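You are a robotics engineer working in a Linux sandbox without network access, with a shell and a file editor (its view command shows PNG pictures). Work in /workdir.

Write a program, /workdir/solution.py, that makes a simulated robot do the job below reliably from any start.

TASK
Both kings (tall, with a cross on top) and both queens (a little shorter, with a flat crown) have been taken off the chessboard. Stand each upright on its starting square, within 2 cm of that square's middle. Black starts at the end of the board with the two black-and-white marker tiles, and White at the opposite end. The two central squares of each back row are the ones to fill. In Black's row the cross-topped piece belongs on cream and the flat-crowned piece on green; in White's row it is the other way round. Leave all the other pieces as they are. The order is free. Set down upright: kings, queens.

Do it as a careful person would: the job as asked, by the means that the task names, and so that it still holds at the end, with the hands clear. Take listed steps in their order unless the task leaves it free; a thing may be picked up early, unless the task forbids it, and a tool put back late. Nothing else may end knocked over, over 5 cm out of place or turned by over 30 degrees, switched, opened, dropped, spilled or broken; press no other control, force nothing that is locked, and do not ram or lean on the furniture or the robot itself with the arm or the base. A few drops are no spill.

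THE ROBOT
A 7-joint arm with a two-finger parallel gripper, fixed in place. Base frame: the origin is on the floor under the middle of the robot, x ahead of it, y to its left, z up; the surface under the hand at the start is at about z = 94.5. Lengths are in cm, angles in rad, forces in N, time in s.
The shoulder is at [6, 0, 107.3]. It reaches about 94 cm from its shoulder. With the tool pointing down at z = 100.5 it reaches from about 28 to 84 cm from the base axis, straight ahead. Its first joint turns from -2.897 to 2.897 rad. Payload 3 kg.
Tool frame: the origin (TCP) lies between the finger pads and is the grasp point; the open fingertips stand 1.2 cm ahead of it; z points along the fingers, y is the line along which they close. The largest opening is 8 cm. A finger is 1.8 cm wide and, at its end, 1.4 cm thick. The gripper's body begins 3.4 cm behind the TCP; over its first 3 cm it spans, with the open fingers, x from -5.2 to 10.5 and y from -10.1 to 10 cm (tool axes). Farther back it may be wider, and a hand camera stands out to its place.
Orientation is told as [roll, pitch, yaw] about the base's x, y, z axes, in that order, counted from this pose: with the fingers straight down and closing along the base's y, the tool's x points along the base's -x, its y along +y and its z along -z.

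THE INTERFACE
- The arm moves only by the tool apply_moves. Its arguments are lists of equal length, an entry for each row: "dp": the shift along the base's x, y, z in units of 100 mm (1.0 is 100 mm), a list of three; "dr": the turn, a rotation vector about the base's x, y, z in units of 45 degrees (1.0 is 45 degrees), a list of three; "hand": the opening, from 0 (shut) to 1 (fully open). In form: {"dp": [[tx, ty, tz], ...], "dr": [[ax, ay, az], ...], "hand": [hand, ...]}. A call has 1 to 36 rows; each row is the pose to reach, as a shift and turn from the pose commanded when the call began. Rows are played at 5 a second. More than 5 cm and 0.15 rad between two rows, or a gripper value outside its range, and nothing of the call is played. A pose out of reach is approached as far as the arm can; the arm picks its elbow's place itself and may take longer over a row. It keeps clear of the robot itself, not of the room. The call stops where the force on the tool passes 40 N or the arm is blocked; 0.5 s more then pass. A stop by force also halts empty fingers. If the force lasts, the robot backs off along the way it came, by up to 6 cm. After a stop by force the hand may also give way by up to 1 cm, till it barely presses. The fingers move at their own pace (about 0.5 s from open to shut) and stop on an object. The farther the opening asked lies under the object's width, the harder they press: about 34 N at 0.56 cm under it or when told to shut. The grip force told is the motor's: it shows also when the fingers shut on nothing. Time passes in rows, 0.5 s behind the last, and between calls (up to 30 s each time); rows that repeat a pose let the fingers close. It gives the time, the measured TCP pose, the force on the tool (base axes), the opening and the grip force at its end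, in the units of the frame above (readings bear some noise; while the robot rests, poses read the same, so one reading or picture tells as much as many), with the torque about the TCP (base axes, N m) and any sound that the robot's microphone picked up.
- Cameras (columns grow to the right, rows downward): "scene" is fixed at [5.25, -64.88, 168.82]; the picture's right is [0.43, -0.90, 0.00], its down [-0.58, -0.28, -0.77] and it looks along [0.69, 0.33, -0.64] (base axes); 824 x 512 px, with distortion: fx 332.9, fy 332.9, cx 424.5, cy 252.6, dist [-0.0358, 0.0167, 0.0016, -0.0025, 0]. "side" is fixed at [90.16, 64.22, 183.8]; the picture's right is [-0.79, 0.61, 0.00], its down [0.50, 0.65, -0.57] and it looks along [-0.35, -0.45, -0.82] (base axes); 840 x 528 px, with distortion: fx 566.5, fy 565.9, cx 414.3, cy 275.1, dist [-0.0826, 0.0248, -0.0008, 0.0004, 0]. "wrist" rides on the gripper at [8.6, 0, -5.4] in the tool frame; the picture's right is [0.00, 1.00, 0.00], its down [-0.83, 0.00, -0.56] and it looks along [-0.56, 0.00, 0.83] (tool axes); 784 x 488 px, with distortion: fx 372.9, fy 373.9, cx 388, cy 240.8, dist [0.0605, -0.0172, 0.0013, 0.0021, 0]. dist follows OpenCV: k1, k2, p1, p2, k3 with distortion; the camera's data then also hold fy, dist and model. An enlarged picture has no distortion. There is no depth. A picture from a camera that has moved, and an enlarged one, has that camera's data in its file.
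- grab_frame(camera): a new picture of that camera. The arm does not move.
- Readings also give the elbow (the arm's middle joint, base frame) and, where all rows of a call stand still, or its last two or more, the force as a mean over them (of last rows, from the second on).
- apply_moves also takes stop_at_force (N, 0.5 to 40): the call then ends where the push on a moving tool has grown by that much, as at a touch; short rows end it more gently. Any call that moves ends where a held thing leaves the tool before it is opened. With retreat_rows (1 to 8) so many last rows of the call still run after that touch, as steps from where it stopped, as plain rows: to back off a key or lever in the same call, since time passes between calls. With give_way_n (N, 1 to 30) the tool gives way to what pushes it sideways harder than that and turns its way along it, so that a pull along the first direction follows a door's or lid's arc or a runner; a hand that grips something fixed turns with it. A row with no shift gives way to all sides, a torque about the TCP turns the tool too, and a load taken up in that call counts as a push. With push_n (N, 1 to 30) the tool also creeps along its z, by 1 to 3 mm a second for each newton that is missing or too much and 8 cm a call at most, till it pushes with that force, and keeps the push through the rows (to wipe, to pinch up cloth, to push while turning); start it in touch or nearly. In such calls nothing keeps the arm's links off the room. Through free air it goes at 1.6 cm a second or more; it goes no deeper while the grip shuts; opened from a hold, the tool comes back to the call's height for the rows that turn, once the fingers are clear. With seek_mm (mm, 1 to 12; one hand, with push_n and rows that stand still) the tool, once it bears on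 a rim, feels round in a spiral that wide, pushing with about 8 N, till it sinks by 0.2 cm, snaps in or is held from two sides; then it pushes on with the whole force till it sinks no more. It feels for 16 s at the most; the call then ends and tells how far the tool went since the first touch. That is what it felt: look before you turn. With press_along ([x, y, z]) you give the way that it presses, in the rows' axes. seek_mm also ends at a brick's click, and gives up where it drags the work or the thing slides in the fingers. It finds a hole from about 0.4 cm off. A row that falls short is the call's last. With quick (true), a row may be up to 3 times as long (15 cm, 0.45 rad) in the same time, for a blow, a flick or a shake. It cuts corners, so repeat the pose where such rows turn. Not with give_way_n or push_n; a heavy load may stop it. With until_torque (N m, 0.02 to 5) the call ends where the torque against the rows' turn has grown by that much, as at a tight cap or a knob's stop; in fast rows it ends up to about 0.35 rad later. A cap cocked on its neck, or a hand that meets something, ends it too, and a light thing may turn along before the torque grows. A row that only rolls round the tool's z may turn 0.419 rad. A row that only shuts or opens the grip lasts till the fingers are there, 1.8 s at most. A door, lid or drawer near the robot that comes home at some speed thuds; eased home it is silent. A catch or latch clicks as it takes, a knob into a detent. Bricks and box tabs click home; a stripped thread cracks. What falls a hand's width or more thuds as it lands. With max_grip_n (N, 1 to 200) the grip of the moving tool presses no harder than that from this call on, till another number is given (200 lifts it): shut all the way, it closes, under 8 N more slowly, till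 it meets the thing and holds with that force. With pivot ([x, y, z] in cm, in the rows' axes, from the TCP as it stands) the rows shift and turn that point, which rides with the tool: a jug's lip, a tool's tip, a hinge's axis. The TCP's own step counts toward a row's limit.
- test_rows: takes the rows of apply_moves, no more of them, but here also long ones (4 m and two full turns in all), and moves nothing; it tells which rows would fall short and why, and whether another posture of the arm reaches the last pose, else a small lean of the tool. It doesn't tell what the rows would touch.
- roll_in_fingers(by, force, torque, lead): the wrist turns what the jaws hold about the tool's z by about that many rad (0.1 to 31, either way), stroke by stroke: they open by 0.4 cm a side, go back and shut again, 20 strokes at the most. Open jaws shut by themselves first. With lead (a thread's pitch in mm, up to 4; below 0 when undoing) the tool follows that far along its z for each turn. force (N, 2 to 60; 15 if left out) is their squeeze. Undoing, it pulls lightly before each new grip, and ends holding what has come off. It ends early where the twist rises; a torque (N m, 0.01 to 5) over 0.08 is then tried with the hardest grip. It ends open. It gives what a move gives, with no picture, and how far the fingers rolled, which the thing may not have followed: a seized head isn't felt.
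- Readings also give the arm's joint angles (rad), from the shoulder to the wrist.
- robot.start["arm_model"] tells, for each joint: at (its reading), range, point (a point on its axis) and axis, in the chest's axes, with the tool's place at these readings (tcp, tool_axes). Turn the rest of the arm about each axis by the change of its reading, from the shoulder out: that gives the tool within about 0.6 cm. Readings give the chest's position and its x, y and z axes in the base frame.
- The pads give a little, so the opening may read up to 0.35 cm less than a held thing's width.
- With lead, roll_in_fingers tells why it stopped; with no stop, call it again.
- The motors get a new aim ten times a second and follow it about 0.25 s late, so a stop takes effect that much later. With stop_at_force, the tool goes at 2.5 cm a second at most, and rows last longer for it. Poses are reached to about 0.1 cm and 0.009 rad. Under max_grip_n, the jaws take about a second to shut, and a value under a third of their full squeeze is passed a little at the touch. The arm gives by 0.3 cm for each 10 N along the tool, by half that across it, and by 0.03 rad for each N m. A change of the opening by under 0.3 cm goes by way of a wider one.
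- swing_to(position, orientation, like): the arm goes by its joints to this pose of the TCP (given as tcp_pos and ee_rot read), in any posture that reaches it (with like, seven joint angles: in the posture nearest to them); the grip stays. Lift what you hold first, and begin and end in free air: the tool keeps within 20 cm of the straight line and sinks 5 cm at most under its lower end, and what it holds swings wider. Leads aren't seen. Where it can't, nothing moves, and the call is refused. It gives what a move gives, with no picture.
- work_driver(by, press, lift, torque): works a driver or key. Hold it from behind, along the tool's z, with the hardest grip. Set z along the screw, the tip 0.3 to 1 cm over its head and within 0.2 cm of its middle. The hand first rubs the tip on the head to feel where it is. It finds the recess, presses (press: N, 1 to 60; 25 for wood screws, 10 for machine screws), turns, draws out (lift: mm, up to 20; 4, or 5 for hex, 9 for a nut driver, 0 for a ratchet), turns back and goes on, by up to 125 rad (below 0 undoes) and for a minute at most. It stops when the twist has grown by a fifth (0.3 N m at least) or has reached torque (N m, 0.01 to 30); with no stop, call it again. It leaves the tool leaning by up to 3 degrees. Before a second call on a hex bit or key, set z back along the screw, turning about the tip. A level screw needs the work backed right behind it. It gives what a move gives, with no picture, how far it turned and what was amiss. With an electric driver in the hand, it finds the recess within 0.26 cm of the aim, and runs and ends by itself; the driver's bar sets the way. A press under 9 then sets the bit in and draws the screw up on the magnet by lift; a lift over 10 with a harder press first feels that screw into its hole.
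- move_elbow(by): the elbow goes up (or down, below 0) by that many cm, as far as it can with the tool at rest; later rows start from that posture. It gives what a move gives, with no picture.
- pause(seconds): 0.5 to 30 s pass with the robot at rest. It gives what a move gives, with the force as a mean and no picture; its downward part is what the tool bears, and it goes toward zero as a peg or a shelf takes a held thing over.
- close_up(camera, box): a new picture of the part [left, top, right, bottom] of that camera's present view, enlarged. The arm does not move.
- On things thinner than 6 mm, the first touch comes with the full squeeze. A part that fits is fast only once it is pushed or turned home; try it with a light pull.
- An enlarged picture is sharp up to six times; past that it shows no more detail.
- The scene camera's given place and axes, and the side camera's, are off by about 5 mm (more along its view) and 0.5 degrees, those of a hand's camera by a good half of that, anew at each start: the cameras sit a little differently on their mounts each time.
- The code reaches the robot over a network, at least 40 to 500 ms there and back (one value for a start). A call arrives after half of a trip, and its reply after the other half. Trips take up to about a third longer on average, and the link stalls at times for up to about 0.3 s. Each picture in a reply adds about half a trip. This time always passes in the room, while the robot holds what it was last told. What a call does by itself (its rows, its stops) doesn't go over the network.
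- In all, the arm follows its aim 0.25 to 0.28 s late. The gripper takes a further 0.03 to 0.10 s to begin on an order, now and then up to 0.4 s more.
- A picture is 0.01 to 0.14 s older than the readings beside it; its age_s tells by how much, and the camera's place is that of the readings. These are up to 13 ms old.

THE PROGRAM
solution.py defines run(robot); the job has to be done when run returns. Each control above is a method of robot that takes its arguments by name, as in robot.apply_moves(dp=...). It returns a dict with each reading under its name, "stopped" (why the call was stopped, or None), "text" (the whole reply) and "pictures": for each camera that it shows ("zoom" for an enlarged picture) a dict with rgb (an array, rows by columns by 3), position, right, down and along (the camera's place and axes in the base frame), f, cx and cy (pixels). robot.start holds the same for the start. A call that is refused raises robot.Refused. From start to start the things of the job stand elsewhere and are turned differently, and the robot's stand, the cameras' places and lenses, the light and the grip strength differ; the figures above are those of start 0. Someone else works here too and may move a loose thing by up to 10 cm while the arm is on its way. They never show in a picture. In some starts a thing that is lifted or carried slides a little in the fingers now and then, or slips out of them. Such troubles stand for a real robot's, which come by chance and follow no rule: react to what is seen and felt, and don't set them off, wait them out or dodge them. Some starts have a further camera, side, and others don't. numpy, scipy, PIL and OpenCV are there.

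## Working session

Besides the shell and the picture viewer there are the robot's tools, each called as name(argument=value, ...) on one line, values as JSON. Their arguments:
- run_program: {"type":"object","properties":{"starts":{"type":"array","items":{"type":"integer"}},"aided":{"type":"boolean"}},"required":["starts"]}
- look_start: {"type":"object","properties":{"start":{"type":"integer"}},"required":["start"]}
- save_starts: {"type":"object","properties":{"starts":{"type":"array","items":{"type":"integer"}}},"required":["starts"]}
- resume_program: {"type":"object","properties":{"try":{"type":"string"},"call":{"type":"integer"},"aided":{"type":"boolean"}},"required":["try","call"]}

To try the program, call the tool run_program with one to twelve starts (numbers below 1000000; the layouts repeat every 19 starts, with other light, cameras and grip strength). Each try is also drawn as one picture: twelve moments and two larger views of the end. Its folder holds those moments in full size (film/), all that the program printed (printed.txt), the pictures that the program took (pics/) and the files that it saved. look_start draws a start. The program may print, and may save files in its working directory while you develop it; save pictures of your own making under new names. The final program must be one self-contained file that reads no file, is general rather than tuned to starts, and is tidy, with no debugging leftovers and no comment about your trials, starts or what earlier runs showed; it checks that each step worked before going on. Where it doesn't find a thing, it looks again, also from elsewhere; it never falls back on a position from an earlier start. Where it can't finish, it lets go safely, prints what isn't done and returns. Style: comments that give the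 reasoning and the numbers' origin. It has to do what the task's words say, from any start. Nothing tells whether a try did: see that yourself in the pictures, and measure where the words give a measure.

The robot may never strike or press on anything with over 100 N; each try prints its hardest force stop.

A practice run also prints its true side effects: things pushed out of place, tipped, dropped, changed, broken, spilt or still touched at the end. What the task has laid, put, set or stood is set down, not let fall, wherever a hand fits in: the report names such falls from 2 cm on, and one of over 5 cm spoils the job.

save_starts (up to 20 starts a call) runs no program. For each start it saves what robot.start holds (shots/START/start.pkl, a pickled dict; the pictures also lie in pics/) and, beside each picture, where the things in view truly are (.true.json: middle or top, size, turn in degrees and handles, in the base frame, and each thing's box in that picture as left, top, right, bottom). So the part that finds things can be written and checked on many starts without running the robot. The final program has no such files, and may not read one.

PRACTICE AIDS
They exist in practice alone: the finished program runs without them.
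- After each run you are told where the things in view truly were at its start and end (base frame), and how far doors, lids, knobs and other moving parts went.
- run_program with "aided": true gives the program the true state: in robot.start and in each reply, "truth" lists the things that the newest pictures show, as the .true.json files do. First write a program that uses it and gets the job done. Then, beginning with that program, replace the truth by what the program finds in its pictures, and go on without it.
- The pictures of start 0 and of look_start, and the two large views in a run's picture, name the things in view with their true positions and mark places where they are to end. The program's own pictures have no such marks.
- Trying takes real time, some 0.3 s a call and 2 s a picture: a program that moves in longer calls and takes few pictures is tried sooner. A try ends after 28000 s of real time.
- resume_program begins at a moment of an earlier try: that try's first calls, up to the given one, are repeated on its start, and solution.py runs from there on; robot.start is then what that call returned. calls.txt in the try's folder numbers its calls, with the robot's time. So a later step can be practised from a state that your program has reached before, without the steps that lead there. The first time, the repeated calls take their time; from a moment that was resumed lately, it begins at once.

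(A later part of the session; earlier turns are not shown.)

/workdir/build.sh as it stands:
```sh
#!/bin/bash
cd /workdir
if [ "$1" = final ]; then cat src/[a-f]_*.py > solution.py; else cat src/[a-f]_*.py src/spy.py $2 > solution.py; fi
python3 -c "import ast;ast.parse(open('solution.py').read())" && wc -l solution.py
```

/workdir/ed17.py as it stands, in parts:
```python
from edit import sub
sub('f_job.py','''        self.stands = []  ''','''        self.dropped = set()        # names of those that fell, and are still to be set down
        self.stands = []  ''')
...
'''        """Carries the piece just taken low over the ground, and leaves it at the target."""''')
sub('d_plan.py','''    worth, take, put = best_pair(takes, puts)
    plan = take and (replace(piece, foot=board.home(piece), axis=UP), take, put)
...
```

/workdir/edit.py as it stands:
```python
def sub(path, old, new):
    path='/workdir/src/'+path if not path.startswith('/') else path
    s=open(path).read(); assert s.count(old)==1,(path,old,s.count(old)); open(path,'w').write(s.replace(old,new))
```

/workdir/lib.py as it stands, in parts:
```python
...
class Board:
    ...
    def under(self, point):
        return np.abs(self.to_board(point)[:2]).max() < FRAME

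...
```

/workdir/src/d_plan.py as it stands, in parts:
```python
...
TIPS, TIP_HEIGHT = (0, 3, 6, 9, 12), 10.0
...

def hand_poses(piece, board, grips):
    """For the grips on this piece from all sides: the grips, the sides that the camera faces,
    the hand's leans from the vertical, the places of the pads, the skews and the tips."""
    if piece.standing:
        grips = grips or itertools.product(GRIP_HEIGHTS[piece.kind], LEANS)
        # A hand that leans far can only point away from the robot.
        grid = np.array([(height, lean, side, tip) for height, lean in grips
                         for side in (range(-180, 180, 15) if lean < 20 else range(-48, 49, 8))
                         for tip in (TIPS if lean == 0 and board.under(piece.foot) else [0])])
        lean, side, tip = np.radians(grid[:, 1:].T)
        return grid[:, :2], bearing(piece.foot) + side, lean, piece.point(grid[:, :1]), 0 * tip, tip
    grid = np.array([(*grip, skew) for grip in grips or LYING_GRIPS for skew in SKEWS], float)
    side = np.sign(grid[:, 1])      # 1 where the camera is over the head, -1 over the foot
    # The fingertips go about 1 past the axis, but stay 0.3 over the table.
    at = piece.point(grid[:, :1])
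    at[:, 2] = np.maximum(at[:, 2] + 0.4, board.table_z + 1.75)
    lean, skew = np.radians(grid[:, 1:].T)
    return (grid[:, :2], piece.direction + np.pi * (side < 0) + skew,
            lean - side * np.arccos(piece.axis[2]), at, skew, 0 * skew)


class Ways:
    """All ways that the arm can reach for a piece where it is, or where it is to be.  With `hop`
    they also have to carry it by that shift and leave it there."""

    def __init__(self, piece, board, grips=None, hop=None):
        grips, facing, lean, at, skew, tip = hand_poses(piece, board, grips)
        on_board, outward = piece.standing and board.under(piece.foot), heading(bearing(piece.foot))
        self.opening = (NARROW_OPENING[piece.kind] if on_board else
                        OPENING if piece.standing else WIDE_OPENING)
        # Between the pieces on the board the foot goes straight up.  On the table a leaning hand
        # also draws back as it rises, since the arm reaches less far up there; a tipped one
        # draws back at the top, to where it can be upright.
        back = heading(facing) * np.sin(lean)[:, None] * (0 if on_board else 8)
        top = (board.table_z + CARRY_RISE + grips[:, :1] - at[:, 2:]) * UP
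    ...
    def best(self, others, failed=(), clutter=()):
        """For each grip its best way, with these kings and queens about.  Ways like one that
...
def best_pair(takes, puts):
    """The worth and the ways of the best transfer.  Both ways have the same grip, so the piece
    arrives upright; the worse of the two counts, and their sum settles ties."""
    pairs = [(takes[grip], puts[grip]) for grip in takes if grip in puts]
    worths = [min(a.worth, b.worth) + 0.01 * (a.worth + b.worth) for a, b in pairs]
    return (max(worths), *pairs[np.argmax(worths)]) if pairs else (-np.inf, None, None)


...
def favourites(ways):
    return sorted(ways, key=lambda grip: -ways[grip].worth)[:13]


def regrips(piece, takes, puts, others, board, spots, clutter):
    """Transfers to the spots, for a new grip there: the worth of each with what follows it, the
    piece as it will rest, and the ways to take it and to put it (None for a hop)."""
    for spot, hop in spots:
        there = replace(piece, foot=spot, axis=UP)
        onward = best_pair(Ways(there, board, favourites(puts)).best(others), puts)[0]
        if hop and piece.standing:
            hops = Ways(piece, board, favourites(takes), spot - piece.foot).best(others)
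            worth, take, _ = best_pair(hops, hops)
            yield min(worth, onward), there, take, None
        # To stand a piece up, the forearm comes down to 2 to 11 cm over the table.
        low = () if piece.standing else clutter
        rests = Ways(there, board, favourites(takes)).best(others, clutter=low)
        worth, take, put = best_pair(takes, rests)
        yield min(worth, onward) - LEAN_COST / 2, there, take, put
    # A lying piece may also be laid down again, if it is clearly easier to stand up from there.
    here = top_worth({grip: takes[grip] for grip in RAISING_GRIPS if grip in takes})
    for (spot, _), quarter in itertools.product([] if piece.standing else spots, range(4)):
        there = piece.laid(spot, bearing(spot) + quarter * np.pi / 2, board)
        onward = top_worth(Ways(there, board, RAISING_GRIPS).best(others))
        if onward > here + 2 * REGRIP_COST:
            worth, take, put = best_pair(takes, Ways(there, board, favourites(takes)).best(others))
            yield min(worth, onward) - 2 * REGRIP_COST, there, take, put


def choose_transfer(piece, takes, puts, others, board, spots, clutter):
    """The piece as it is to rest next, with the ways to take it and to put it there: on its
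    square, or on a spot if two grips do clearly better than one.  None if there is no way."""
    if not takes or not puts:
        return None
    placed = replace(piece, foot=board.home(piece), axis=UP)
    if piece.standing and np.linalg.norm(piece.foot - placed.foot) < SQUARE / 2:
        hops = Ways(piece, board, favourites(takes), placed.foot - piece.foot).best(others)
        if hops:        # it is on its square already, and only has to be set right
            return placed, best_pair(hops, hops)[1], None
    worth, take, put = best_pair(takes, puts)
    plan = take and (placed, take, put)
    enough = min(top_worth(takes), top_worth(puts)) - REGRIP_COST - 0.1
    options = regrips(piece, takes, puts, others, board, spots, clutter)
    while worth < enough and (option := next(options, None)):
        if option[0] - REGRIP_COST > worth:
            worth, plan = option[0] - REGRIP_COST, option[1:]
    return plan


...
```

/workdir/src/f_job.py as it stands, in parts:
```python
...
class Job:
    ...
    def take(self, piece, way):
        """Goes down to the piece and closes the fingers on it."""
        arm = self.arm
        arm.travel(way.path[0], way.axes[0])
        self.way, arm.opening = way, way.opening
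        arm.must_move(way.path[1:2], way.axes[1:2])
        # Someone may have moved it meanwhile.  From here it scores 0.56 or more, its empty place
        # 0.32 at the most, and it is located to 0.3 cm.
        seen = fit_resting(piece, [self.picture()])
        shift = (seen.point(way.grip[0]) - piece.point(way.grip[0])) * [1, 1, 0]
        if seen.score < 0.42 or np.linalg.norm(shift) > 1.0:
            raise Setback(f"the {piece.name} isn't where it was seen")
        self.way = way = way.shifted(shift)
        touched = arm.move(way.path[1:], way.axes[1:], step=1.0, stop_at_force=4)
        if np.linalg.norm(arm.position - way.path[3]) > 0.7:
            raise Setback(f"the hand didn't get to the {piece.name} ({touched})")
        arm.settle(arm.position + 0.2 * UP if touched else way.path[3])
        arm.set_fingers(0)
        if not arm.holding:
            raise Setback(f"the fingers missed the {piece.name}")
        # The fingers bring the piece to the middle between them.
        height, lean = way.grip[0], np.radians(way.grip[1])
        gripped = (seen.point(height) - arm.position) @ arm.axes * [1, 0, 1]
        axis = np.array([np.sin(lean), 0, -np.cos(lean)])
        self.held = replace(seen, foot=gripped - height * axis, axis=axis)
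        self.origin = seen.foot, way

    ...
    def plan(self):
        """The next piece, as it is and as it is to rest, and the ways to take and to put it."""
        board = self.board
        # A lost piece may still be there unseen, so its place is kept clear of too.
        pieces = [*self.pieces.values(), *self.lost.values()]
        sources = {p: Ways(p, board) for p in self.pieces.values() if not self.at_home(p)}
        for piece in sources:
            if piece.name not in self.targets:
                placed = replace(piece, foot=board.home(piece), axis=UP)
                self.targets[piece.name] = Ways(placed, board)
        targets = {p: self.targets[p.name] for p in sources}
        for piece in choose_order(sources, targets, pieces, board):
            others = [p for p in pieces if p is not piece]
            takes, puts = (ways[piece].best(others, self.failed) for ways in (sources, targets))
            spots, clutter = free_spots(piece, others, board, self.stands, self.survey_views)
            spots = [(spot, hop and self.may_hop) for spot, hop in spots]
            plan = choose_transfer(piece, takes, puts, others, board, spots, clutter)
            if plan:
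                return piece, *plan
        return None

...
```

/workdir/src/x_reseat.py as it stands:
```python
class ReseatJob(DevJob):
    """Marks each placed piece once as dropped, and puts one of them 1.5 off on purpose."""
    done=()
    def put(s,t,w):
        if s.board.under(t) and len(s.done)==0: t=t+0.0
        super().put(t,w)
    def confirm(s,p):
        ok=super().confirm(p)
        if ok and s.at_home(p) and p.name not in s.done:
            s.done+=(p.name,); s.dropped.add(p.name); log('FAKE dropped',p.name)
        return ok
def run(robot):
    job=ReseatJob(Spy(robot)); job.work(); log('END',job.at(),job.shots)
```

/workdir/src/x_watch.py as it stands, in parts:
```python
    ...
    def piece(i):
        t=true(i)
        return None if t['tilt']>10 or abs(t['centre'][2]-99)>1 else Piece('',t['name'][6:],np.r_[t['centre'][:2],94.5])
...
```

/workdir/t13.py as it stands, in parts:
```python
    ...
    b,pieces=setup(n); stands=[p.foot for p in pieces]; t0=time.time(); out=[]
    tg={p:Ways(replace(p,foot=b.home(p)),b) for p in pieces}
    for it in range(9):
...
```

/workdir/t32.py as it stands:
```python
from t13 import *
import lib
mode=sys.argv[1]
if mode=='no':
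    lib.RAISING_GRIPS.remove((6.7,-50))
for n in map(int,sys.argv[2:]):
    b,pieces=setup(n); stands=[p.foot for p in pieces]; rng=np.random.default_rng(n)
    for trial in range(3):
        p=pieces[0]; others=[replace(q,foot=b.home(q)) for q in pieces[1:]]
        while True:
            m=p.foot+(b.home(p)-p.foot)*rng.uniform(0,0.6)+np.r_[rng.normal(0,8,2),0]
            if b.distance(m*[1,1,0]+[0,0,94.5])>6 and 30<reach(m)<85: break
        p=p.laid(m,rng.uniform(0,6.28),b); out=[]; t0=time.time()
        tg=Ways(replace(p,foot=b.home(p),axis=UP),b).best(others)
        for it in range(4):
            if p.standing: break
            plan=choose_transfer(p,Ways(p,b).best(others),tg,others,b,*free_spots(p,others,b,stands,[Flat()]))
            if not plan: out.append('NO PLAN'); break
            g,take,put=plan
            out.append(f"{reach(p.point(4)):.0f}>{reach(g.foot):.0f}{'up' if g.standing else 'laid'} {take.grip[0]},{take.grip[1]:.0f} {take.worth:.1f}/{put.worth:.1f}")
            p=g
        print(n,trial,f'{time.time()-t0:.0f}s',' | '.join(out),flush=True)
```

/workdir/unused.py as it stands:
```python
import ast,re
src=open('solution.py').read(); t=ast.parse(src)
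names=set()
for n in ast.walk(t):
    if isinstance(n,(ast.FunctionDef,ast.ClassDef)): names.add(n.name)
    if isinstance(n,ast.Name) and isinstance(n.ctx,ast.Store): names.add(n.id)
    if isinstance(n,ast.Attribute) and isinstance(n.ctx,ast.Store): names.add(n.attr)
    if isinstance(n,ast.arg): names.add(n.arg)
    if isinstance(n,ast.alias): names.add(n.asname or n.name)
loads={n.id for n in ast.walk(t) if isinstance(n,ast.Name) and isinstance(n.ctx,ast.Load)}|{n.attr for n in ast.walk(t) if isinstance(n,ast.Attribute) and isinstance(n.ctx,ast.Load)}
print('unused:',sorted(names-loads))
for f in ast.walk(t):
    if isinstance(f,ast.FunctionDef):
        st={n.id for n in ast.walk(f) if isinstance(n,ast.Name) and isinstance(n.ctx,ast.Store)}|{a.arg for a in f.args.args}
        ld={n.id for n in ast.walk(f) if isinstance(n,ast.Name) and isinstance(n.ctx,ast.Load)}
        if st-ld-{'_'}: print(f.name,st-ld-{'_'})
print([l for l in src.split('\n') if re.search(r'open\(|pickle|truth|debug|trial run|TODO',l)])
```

View /workdir/tmp.png

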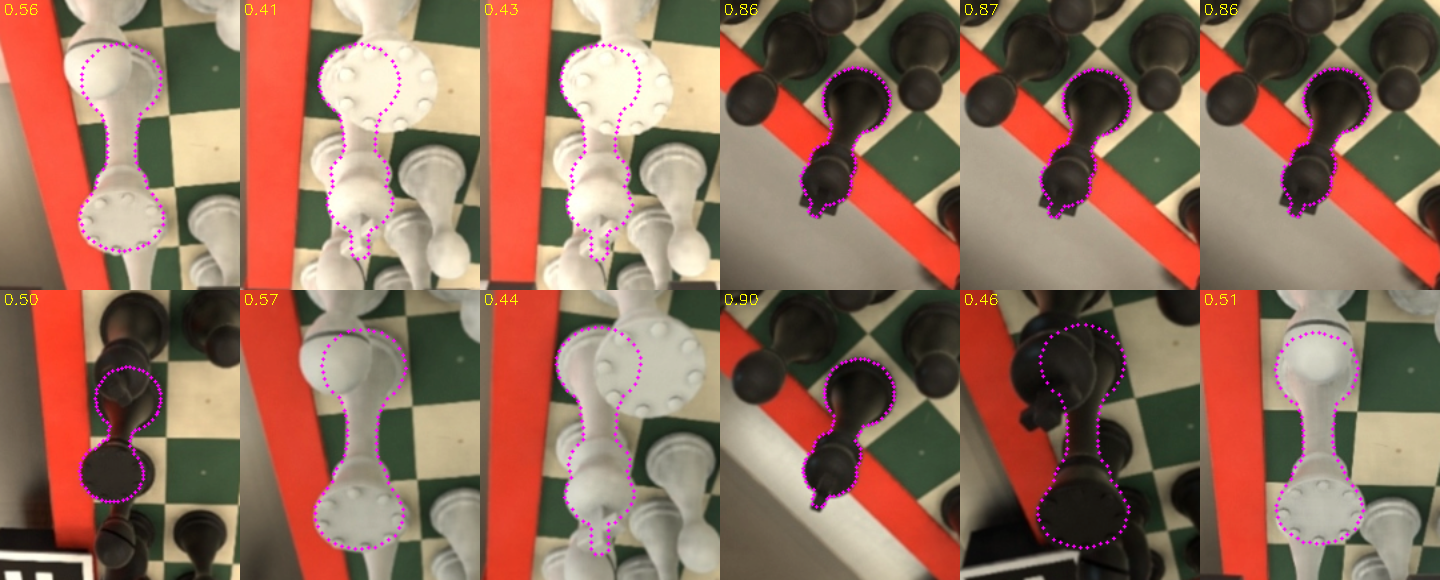

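```bash
cd /workdir && cat > ed18.py <<'EOF'
from edit import sub
sub('d_plan.py','def hand_poses(piece, board, grips):','def hand_poses(piece, board, grips, tips):')
sub('d_plan.py','''for tip in (TIPS if lean == 0 and board.under(piece.foot) else [0])])''','''for tip in (tips if lean == 0 else [0])])''')
sub('d_plan.py','''    they also have to carry it by that shift and leave it there."""

    def __init__(self, piece, board, grips=None, hop=None):
        grips, facing, lean, at, skew, tip = hand_poses(piece, board, grips)''',
'''    they also have to carry it by that shift and leave it there; `tips` are for putting only."""

    def __init__(self, piece, board, grips=None, hop=None, tips=(0,)):
        grips, facing, lean, at, skew, tip = hand_poses(piece, board, grips, tips)''')
sub('f_job.py','''Ways(placed, board)''','''Ways(placed, board, tips=TIPS)''')
sub('d_plan.py','''def regrips(piece, takes, puts, others, board, spots, clutter):''','''def best_hop(piece, spot, takes, others, failed, board):
    """The worth and the way of the best hop to the spot."""
    hops = Ways(piece, board, favourites(takes), spot - piece.foot).best(others, failed)
    return best_pair(hops, hops)[:2]


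def regrips(piece, takes, puts, others, failed, board, spots, clutter):''')
sub('d_plan.py','''            hops = Ways(piece, board, favourites(takes), spot - piece.foot).best(others)
            worth, take, _ = best_pair(hops, hops)
''','''            worth, take = best_hop(piece, spot, takes, others, failed, board)
''')
sub('d_plan.py','''def choose_transfer(piece, takes, puts, others, board, spots, clutter):''','''def choose_transfer(piece, takes, puts, others, failed, board, spots, clutter):''')
sub('d_plan.py','''        hops = Ways(piece, board, favourites(takes), placed.foot - piece.foot).best(others)
        if hops:        # it is on its square already, and only has to be set right
            return placed, best_pair(hops, hops)[1], None
''','''        _, take = best_hop(piece, placed.foot, takes, others, failed, board)
        if take:        # it is on its square already, and only has to be set right
            return placed, take, None
''')
sub('d_plan.py','''    options = regrips(piece, takes, puts, others, board, spots, clutter)''','''    options = regrips(piece, takes, puts, others, failed, board, spots, clutter)''')
sub('f_job.py','''choose_transfer(piece, takes, puts, others, board, spots, clutter)''','''choose_transfer(piece, takes, puts, others, self.failed, board, spots, clutter)''')
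sub('f_job.py','''        # Someone may have moved it meanwhile.  From here it scores 0.56 or more, its empty place
        # 0.32 at the most, and it is located to 0.3 cm.
''','''        # Someone may have moved it meanwhile.  From here it scores 0.56 or more, its empty place
        # 0.32 at the most, and it is located to 0.3 cm.  On the board neighbours hide half of it.
        needed = 0.25 if self.board.under(piece.foot) and piece.standing else 0.42
''')
sub('f_job.py','''        if seen.score < 0.42 or np''','''        if seen.score < needed or np''')
EOF
python3 ed18.py; sed -i 's/others,b,\*free_spots/others,[],b,*free_spots/; s/tg={p:Ways(replace(p,foot=b.home(p)),b) /tg={p:Ways(replace(p,foot=b.home(p)),b,tips=TIPS) /' t13.py t32.py; ./build.sh dev src/x_reseat.py; (python3 t13.py 0 2 4 6 8 10 12 14 16 18 > /tmp/a.txt & sleep 2; python3 t13.py 1 3 5 7 9 11 13 15 17 > /tmp/b.txt; wait); cat /tmp/a.txt /tmp/b.txt | sort -n | cut -c1-260
```

```text
1614 solution.py
0 10s wQ 48>60 h6.8 l0 1.6/1.5 | wK 38>63 h6.7 l0 1.6/1.5 | bK 59>78 h6.7 l0 T12,5,x0 1.6/0.3 | bQ 80>72hop9 h6.8 l-20 1.4/1.4 | bQ 72>75 h6.8 l0 T3,0,x2 1.6/1.2
1 12s wQ 28>36hop9 h6.8 l10 1.5/1.5 | wQ 36>53 h6.8 l0 1.6/1.5 | wK 62>56 h6.7 l0 1.6/1.5 | bQ 73>70 h6.8 l0 1.6/1.5 | bK 90>72hop18 h6.7 l40 1.1/1.1 | bK 72>72 h6.7 l0 1.6/0.5
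2 10s wQ 58>43 h6.8 l0 1.6/1.5 | wK 57>46 h6.7 l0 1.6/1.5 | bQ 87>72hop15 h6.8 l25 1.3/1.3 | bQ 72>58 h6.8 l0 1.6/1.5 | bK 94>72hop22 h6.7 l55 0.7/0.7 | bK 72>61 h6.7 l0 1.6/0.4
3 9s wQ 33>46 h6.8 l0 1.6/1.5 | wK 60>49 h6.7 l0 1.6/1.5 | bQ 64>62 h6.8 l0 1.6/1.5 | bK 70>65 h6.7 l0 1.6/0.5
4 11s wQ 33>64 h6.8 l0 1.6/1.5 | bK 84>72hop13 h6.7 l30 1.0/1.0 | wK 38>68 h6.7 l0 1.6/1.5 | bK 72>77 h6.7 l0 T12,5,x3 1.6/0.4 | bQ 88>72hop16 h6.8 l30 1.2/1.2 | bQ 72>73 h6.8 l0 1.6/1.2
5 13s wQ 37>62 h6.8 l0 1.6/1.5 | wK 41>66 h6.7 l0 1.6/1.5 | bQ 83>72hop12 h6.8 l25 1.2/1.2 | bQ 72>73 h6.8 l0 1.6/1.4 | bK 82>72hop10 h6.7 l-20 1.4/1.4 | bK 72>77 h6.7 l0 T6,0,x2 1.6/0.2
6 19s wQ 49>53 h6.8 l0 1.6/1.5 | bK 80>68hop12 h6.7 l20 1.3/1.3 | wK 77>72hop6 h6.7 l10 1.4/1.4 | wK 72>57 h6.7 l0 1.6/1.5 | bQ 86>72hop19 h6.8 l25 1.2/1.2 | bQ 72>64 h6.8 l0 1.6/1.5 | bK 68>67 h6.7 l0 1.6/0.4
7 15s wQ 25>44hop21 h6.8 l-20 1.2/1.2 | wQ 44>52 h6.8 l0 1.6/1.5 | wK 35>55 h6.7 l0 1.6/1.5 | bQ 69>69 h6.8 l0 1.6/1.5 | bK 91>72hop20 h6.7 l45 1.1/1.1 | bK 72>72 h6.7 l0 1.6/0.5
8 13s wQ 52>53 h6.8 l0 1.6/1.5 | wK 70>57 h6.7 l0 1.6/1.5 | bK 82>72hop10 h6.7 l-20 1.4/1.4 | bK 72>69 h6.7 l0 1.6/0.3 | bQ 89>72hop17 h6.8 l35 1.1/1.1 | bQ 72>66 h6.8 l0 1.6/1.3
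9 11s wQ 53>46 h6.8 l0 1.5/1.5 | bQ 47>60 h6.8 l0 1.6/1.5 | wK 50>50 h6.7 l0 1.6/1.5 | bK 86>72hop14 h6.7 l25 1.3/1.3 | bK 72>63 h6.7 l0 1.6/0.3
10 11s wQ 43>47 h6.8 l0 1.6/1.5 | wK 56>51 h6.7 l0 1.6/1.5 | bQ 73>61 h6.8 l0 1.6/1.5 | bK 69>64 h6.7 l0 1.6/0.3
11 11s wQ 48>67 h6.8 l0 1.6/1.5 | bK 72>82 h6.7 l25 0.6/-0.9 | bQ 76>68hop9 h6.8 l-10 1.5/1.5 | bQ 68>79 h6.8 l0 T12,5,x8 1.6/1.0 | wK 78>72hop6 h6.7 l-10 1.5/1.5 | wK 72>71 h6.7 l0 1.6/1.5
12 11s wQ 32>53 h6.8 l0 1.6/1.5 | wK 52>57 h6.7 l0 1.6/1.5 | bK 86>72hop14 h6.7 l30 1.2/1.2 | bK 72>73 h6.7 l0 1.6/0.5 | bQ 69>70 h6.8 l0 1.6/1.3
13 10s wQ 46>71 h6.8 l0 1.6/1.5 | wK 69>75 h6.7 l0 T3,0,x-3 1.6/1.4 | bK 92>72hop21 h6.7 l55 0.9/0.9 | bK 72>87 h7.2 l35 0.5/-1.8 | bQ 48>84 h6.8 l30 1.3/-0.3
14 12s wQ 36>48 h6.8 l0 1.6/1.5 | wK 63>52 h6.7 l0 1.6/1.5 | bK 76>72hop6 h6.7 l-10 1.5/1.5 | bK 72>65 h6.7 l0 1.6/0.3 | bQ 85>72hop13 h6.8 l25 1.3/1.3 | bQ 72>62 h6.8 l0 1.6/1.3
15 11s bQ 67>73 h6.8 l0 1.5/1.4 | bK 71>69 h6.7 l0 1.6/0.4 | wQ 88>72hop19 h6.8 l35 1.1/1.1 | wQ 72>79 h6.8 l0 T9,2,x6 1.6/1.0 | wK 70>75 h6.7 l0 T3,0,x3 1.6/1.2
16 11s wQ 43>42 h6.8 l0 1.6/1.5 | wK 56>46 h6.7 l0 1.6/1.5 | bK 62>60 h6.7 l0 1.6/0.5 | bQ 74>68hop6 h6.8 l-10 1.5/1.5 | bQ 68>58 h6.8 l0 1.6/1.3
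17 12s wQ 44>52 h6.8 l0 1.6/1.5 | wK 52>55 h6.7 l0 1.6/1.5 | bK 84>72hop12 h6.7 l25 1.2/1.2 | bK 72>68 h6.7 l0 1.6/0.3 | bQ 80>72hop8 h6.8 l-20 1.4/1.4 | bQ 72>65 h6.8 l0 1.6/1.3
18 9s wQ 36>63 h6.8 l0 1.6/1.5 | wK 64>66 h6.7 l0 1.6/1.5 | bK 85>81 h6.7 l-20 1.3/-0.7 | bQ 90>72hop18 h6.8 l35 1.2/1.2 | bQ 72>79 h6.8 l0 T12,5,x6 1.6/1.1
```

run_program(starts=[0,11,13], aided=true)

```text
start 0: the program ran to its end; ended at 452 s after 208 calls; force stops 0; side effects: none; picture: runs/047_start0/film.png
truly, at the start (base frame, cm): chess king middle [65.0, 1.5, 99.3], turned 122.0 degrees; square e8 top [63.9, 52.1, 98.1], turned 1.0 degrees; chess queen middle [85.9, -6.6, 98.8], turned -3.0 degrees; square d8 top [60.0, 52.0, 98.1], turned 1.0 degrees; chess king middle [43.5, 1.6, 99.3], turned 5.0 degrees; square e1 top [64.4, 24.6, 98.1], turned 1.0 degrees; chess queen middle [53.9, -0.5, 98.8], turned 154.0 degrees; square d1 top [60.5, 24.5, 98.1], turned 1.0 degrees; chess rook middle [48.7, 24.3, 101.7], turned -118.0 degrees; chess pawn middle [48.6, 28.4, 101.1], turned -74.0 degrees; chess knight middle [52.4, 24.5, 101.9], turned 150.0 degrees; chess pawn middle [52.7, 28.3, 101.1], turned -176.0 degrees; chess pawn middle [48.3, 47.8, 101.1], turned -16.0 degrees; chess rook middle [48.1, 51.8, 101.7], turned 90.0 degrees; chess bishop middle [56.7, 24.5, 102.0], turned -179.0 degrees; chess pawn middle [56.5, 28.4, 101.1], turned -2.0 degrees
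truly, at the end (base frame, cm): chess king middle [64.0, 51.8, 102.9], turned -152.0 degrees; square e8 top [63.9, 52.1, 98.1], turned 1.0 degrees; chess queen middle [60.1, 51.8, 102.4], turned 132.0 degrees; square d8 top [60.0, 52.0, 98.1], turned 1.0 degrees; chess king middle [64.4, 24.8, 102.9], turned -34.0 degrees; square e1 top [64.4, 24.6, 98.1], turned 1.0 degrees; chess queen middle [60.4, 24.8, 102.4], turned 121.0 degrees; square d1 top [60.5, 24.5, 98.1], turned 1.0 degrees; chess knight middle [52.4, 24.5, 101.9], turned 150.0 degrees; chess bishop middle [56.7, 24.5, 102.0], turned -179.0 degrees; chess rook middle [48.7, 24.3, 101.7], turned -118.0 degrees; chess pawn middle [56.5, 28.4, 101.1], turned -2.0 degrees; chess pawn middle [52.7, 28.3, 101.1], turned -176.0 degrees; chess pawn middle [48.6, 28.4, 101.1], turned -74.0 degrees; chess bishop middle [68.3, 24.7, 102.0], turned 81.0 degrees; chess pawn middle [68.4, 28.6, 101.1], turned -169.0 degrees
truly, parts that move: clock start key slides from 0 (shut) to 2 (open) mm: -0 at the start, -0 to -0 on the way, -0 at the end; clock reset key slides from 0 (shut) to 2 (open) mm: -0 at the start, -0 to -0 on the way, -0 at the end; top drawer slides from 0 (shut) to 300 (open) mm: 0 at the start, 0 to 0 on the way, 0 at the end; clock lever turns from -4 (shut) to 4 (open) degrees: -3.5 at the start, -3.5 to -3.5 on the way, -3.5 at the end

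start 11: the program ran to its end; ended at 462 s after 230 calls; force stops 0; side effects: none; picture: runs/047_start11/film.png
truly, at the start (base frame, cm): chess king middle [77.4, 9.5, 99.3], turned 175.0 degrees; square e8 top [73.3, 47.8, 98.1], turned 1.0 degrees; chess queen middle [81.0, -14.8, 98.8], turned -10.0 degrees; square d8 top [69.4, 47.7, 98.1], turned 1.0 degrees; chess king middle [83.8, -2.6, 99.3], turned -89.0 degrees; square e1 top [73.8, 20.3, 98.1], turned 1.0 degrees; chess queen middle [53.7, 0.7, 98.8], turned -92.0 degrees; square d1 top [69.9, 20.2, 98.1], turned 1.0 degrees; chess rook middle [58.1, 20.0, 101.7], turned -118.0 degrees; chess knight middle [61.8, 20.2, 101.9], turned 150.0 degrees; chess pawn middle [58.0, 24.1, 101.1], turned -74.0 degrees; chess bishop middle [66.1, 20.2, 102.0], turned -179.0 degrees; chess pawn middle [62.1, 24.0, 101.1], turned -176.0 degrees; chess pawn middle [65.9, 24.1, 101.1], turned -2.0 degrees
truly, at the end (base frame, cm): chess king middle [73.3, 47.6, 102.9], turned -158.0 degrees; square e8 top [73.3, 47.8, 98.1], turned 1.0 degrees; chess queen middle [69.5, 47.5, 102.4], turned 123.0 degrees; square d8 top [69.4, 47.7, 98.1], turned 1.0 degrees; chess king middle [73.7, 20.4, 102.9], turned -131.0 degrees; square e1 top [73.8, 20.3, 98.1], turned 1.0 degrees; chess queen middle [69.8, 20.4, 102.4], turned -136.0 degrees; square d1 top [69.9, 20.2, 98.1], turned 1.0 degrees; chess knight middle [61.8, 20.2, 101.9], turned 150.0 degrees; chess bishop middle [66.1, 20.2, 102.0], turned -179.0 degrees; chess rook middle [58.1, 20.0, 101.7], turned -118.0 degrees; chess pawn middle [62.1, 24.0, 101.1], turned -176.0 degrees; chess pawn middle [65.9, 24.1, 101.1], turned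 -2.0 degrees; chess pawn middle [58.0, 24.1, 101.1], turned -74.0 degrees; chess bishop middle [77.7, 20.4, 102.0], turned 81.0 degrees; chess pawn middle [77.8, 24.3, 101.1], turned -169.0 degrees
truly, parts that move: clock start key slides from 0 (shut) to 2 (open) mm: -0 at the start, -0 to -0 on the way, -0 at the end; clock reset key slides from 0 (shut) to 2 (open) mm: -0 at the start, -0 to -0 on the way, -0 at the end; clock lever turns from -4 (shut) to 4 (open) degrees: -3.5 at the start, -3.5 to -3.5 on the way, -3.5 at the end

start 13: the program ran to its end; ended at 481 s after 225 calls; force stops 0; side effects: none; picture: runs/047_start13/film.png
truly, at the start (base frame, cm): chess king middle [98.1, -5.5, 99.3], turned 155.0 degrees; square e8 top [75.5, 52.8, 98.1], turned 1.0 degrees; chess queen middle [54.4, -0.1, 98.8], turned 91.0 degrees; square d8 top [71.6, 52.7, 98.1], turned 1.0 degrees; chess king middle [74.6, 2.2, 99.3], turned 126.0 degrees; square e1 top [76.0, 25.3, 98.1], turned 1.0 degrees; chess queen middle [51.1, 6.4, 98.8], turned 0.0 degrees; square d1 top [72.1, 25.2, 98.1], turned 1.0 degrees; chess rook middle [60.3, 25.0, 101.7], turned -118.0 degrees; chess knight middle [64.0, 25.2, 101.9], turned 150.0 degrees; chess pawn middle [60.2, 29.1, 101.1], turned -74.0 degrees; chess bishop middle [68.3, 25.2, 102.0], turned -179.0 degrees; chess pawn middle [64.3, 29.0, 101.1], turned -176.0 degrees
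truly, at the end (base frame, cm): chess king middle [75.5, 52.6, 102.9], turned -118.0 degrees; square e8 top [75.5, 52.8, 98.1], turned 1.0 degrees; chess queen middle [71.6, 52.6, 102.4], turned 171.0 degrees; square d8 top [71.6, 52.7, 98.1], turned 1.0 degrees; chess king middle [75.9, 25.6, 102.9], turned 84.0 degrees; square e1 top [76.0, 25.3, 98.1], turned 1.0 degrees; chess queen middle [71.9, 25.6, 102.4], turned -77.0 degrees; square d1 top [72.1, 25.2, 98.1], turned 1.0 degrees; chess knight middle [64.0, 52.4, 101.9], turned -50.0 degrees; chess pawn middle [64.1, 48.6, 101.1], turned -156.0 degrees; chess pawn middle [67.9, 41.0, 101.1], turned -27.0 degrees; chess pawn middle [59.9, 48.5, 101.1], turned -16.0 degrees; chess rook middle [59.7, 52.5, 101.7], turned 90.0 degrees; chess bishop middle [67.7, 52.7, 102.0], turned -37.0 degrees; chess pawn middle [71.8, 44.9, 101.1], turned -158.0 degrees; chess pawn middle [72.0, 37.1, 101.1], turned -26.0 degrees
truly, parts that move: top drawer slides from 0 (shut) to 300 (open) mm: 0 at the start, 0 to 0 on the way, 0 at the end; clock start key slides from 0 (shut) to 2 (open) mm: -0 at the start, -0 to -0 on the way, -0 at the end; clock lever turns from -4 (shut) to 4 (open) degrees: -3.5 at the start, -3.5 to -3.5 on the way, -3.5 at the end; clock reset key slides from 0 (shut) to 2 (open) mm: -0 at the start, -0 to -0 on the way, -0 at the end
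```

```bash
cd /workdir && cat build.sh && ./build.sh final && wc solution.py && python3 unused.py; awk 'length>100' solution.py | head; grep -n -i -E "trial|start [0-9]|run [0-9]|debug|truth|open\(|pickle|imwrite|spy" solution.py | head -30
```

```text
#!/bin/bash
cd /workdir
if [ "$1" = final ]; then cat src/[a-f]_*.py > solution.py; else cat src/[a-f]_*.py src/spy.py $2 > solution.py; fi
python3 -c "import ast;ast.parse(open('solution.py').read())" && wc -l solution.py
1527 solution.py
 1527 10494 80390 solution.py
unused: ['_', '__init__', 'run']
[]
564:def agreement(piece, view, trials, count):
565:    """For trial changes (n, 6) of the piece's foot and axis: how well the picture's edges run
569:        return np.zeros((2, len(trials)))
571:    edges, seen = view.sample(view.edges, points + trials[:, None, :3]
572:                              + heights[:, None] * trials[:, None, 3:])
584:        trials = share * steps @ moves
585:        total, seen = sum(agreement(piece, view, trials, 80) for view in views)
587:        moved = np.linalg.norm(piece.foot + trials[:, :3] - first, axis=1)
589:        piece = replace(piece, foot=piece.foot + trials[best, :3],
590:                        axis=unit(piece.axis + trials[best, 3:]), score=scores[best])
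```

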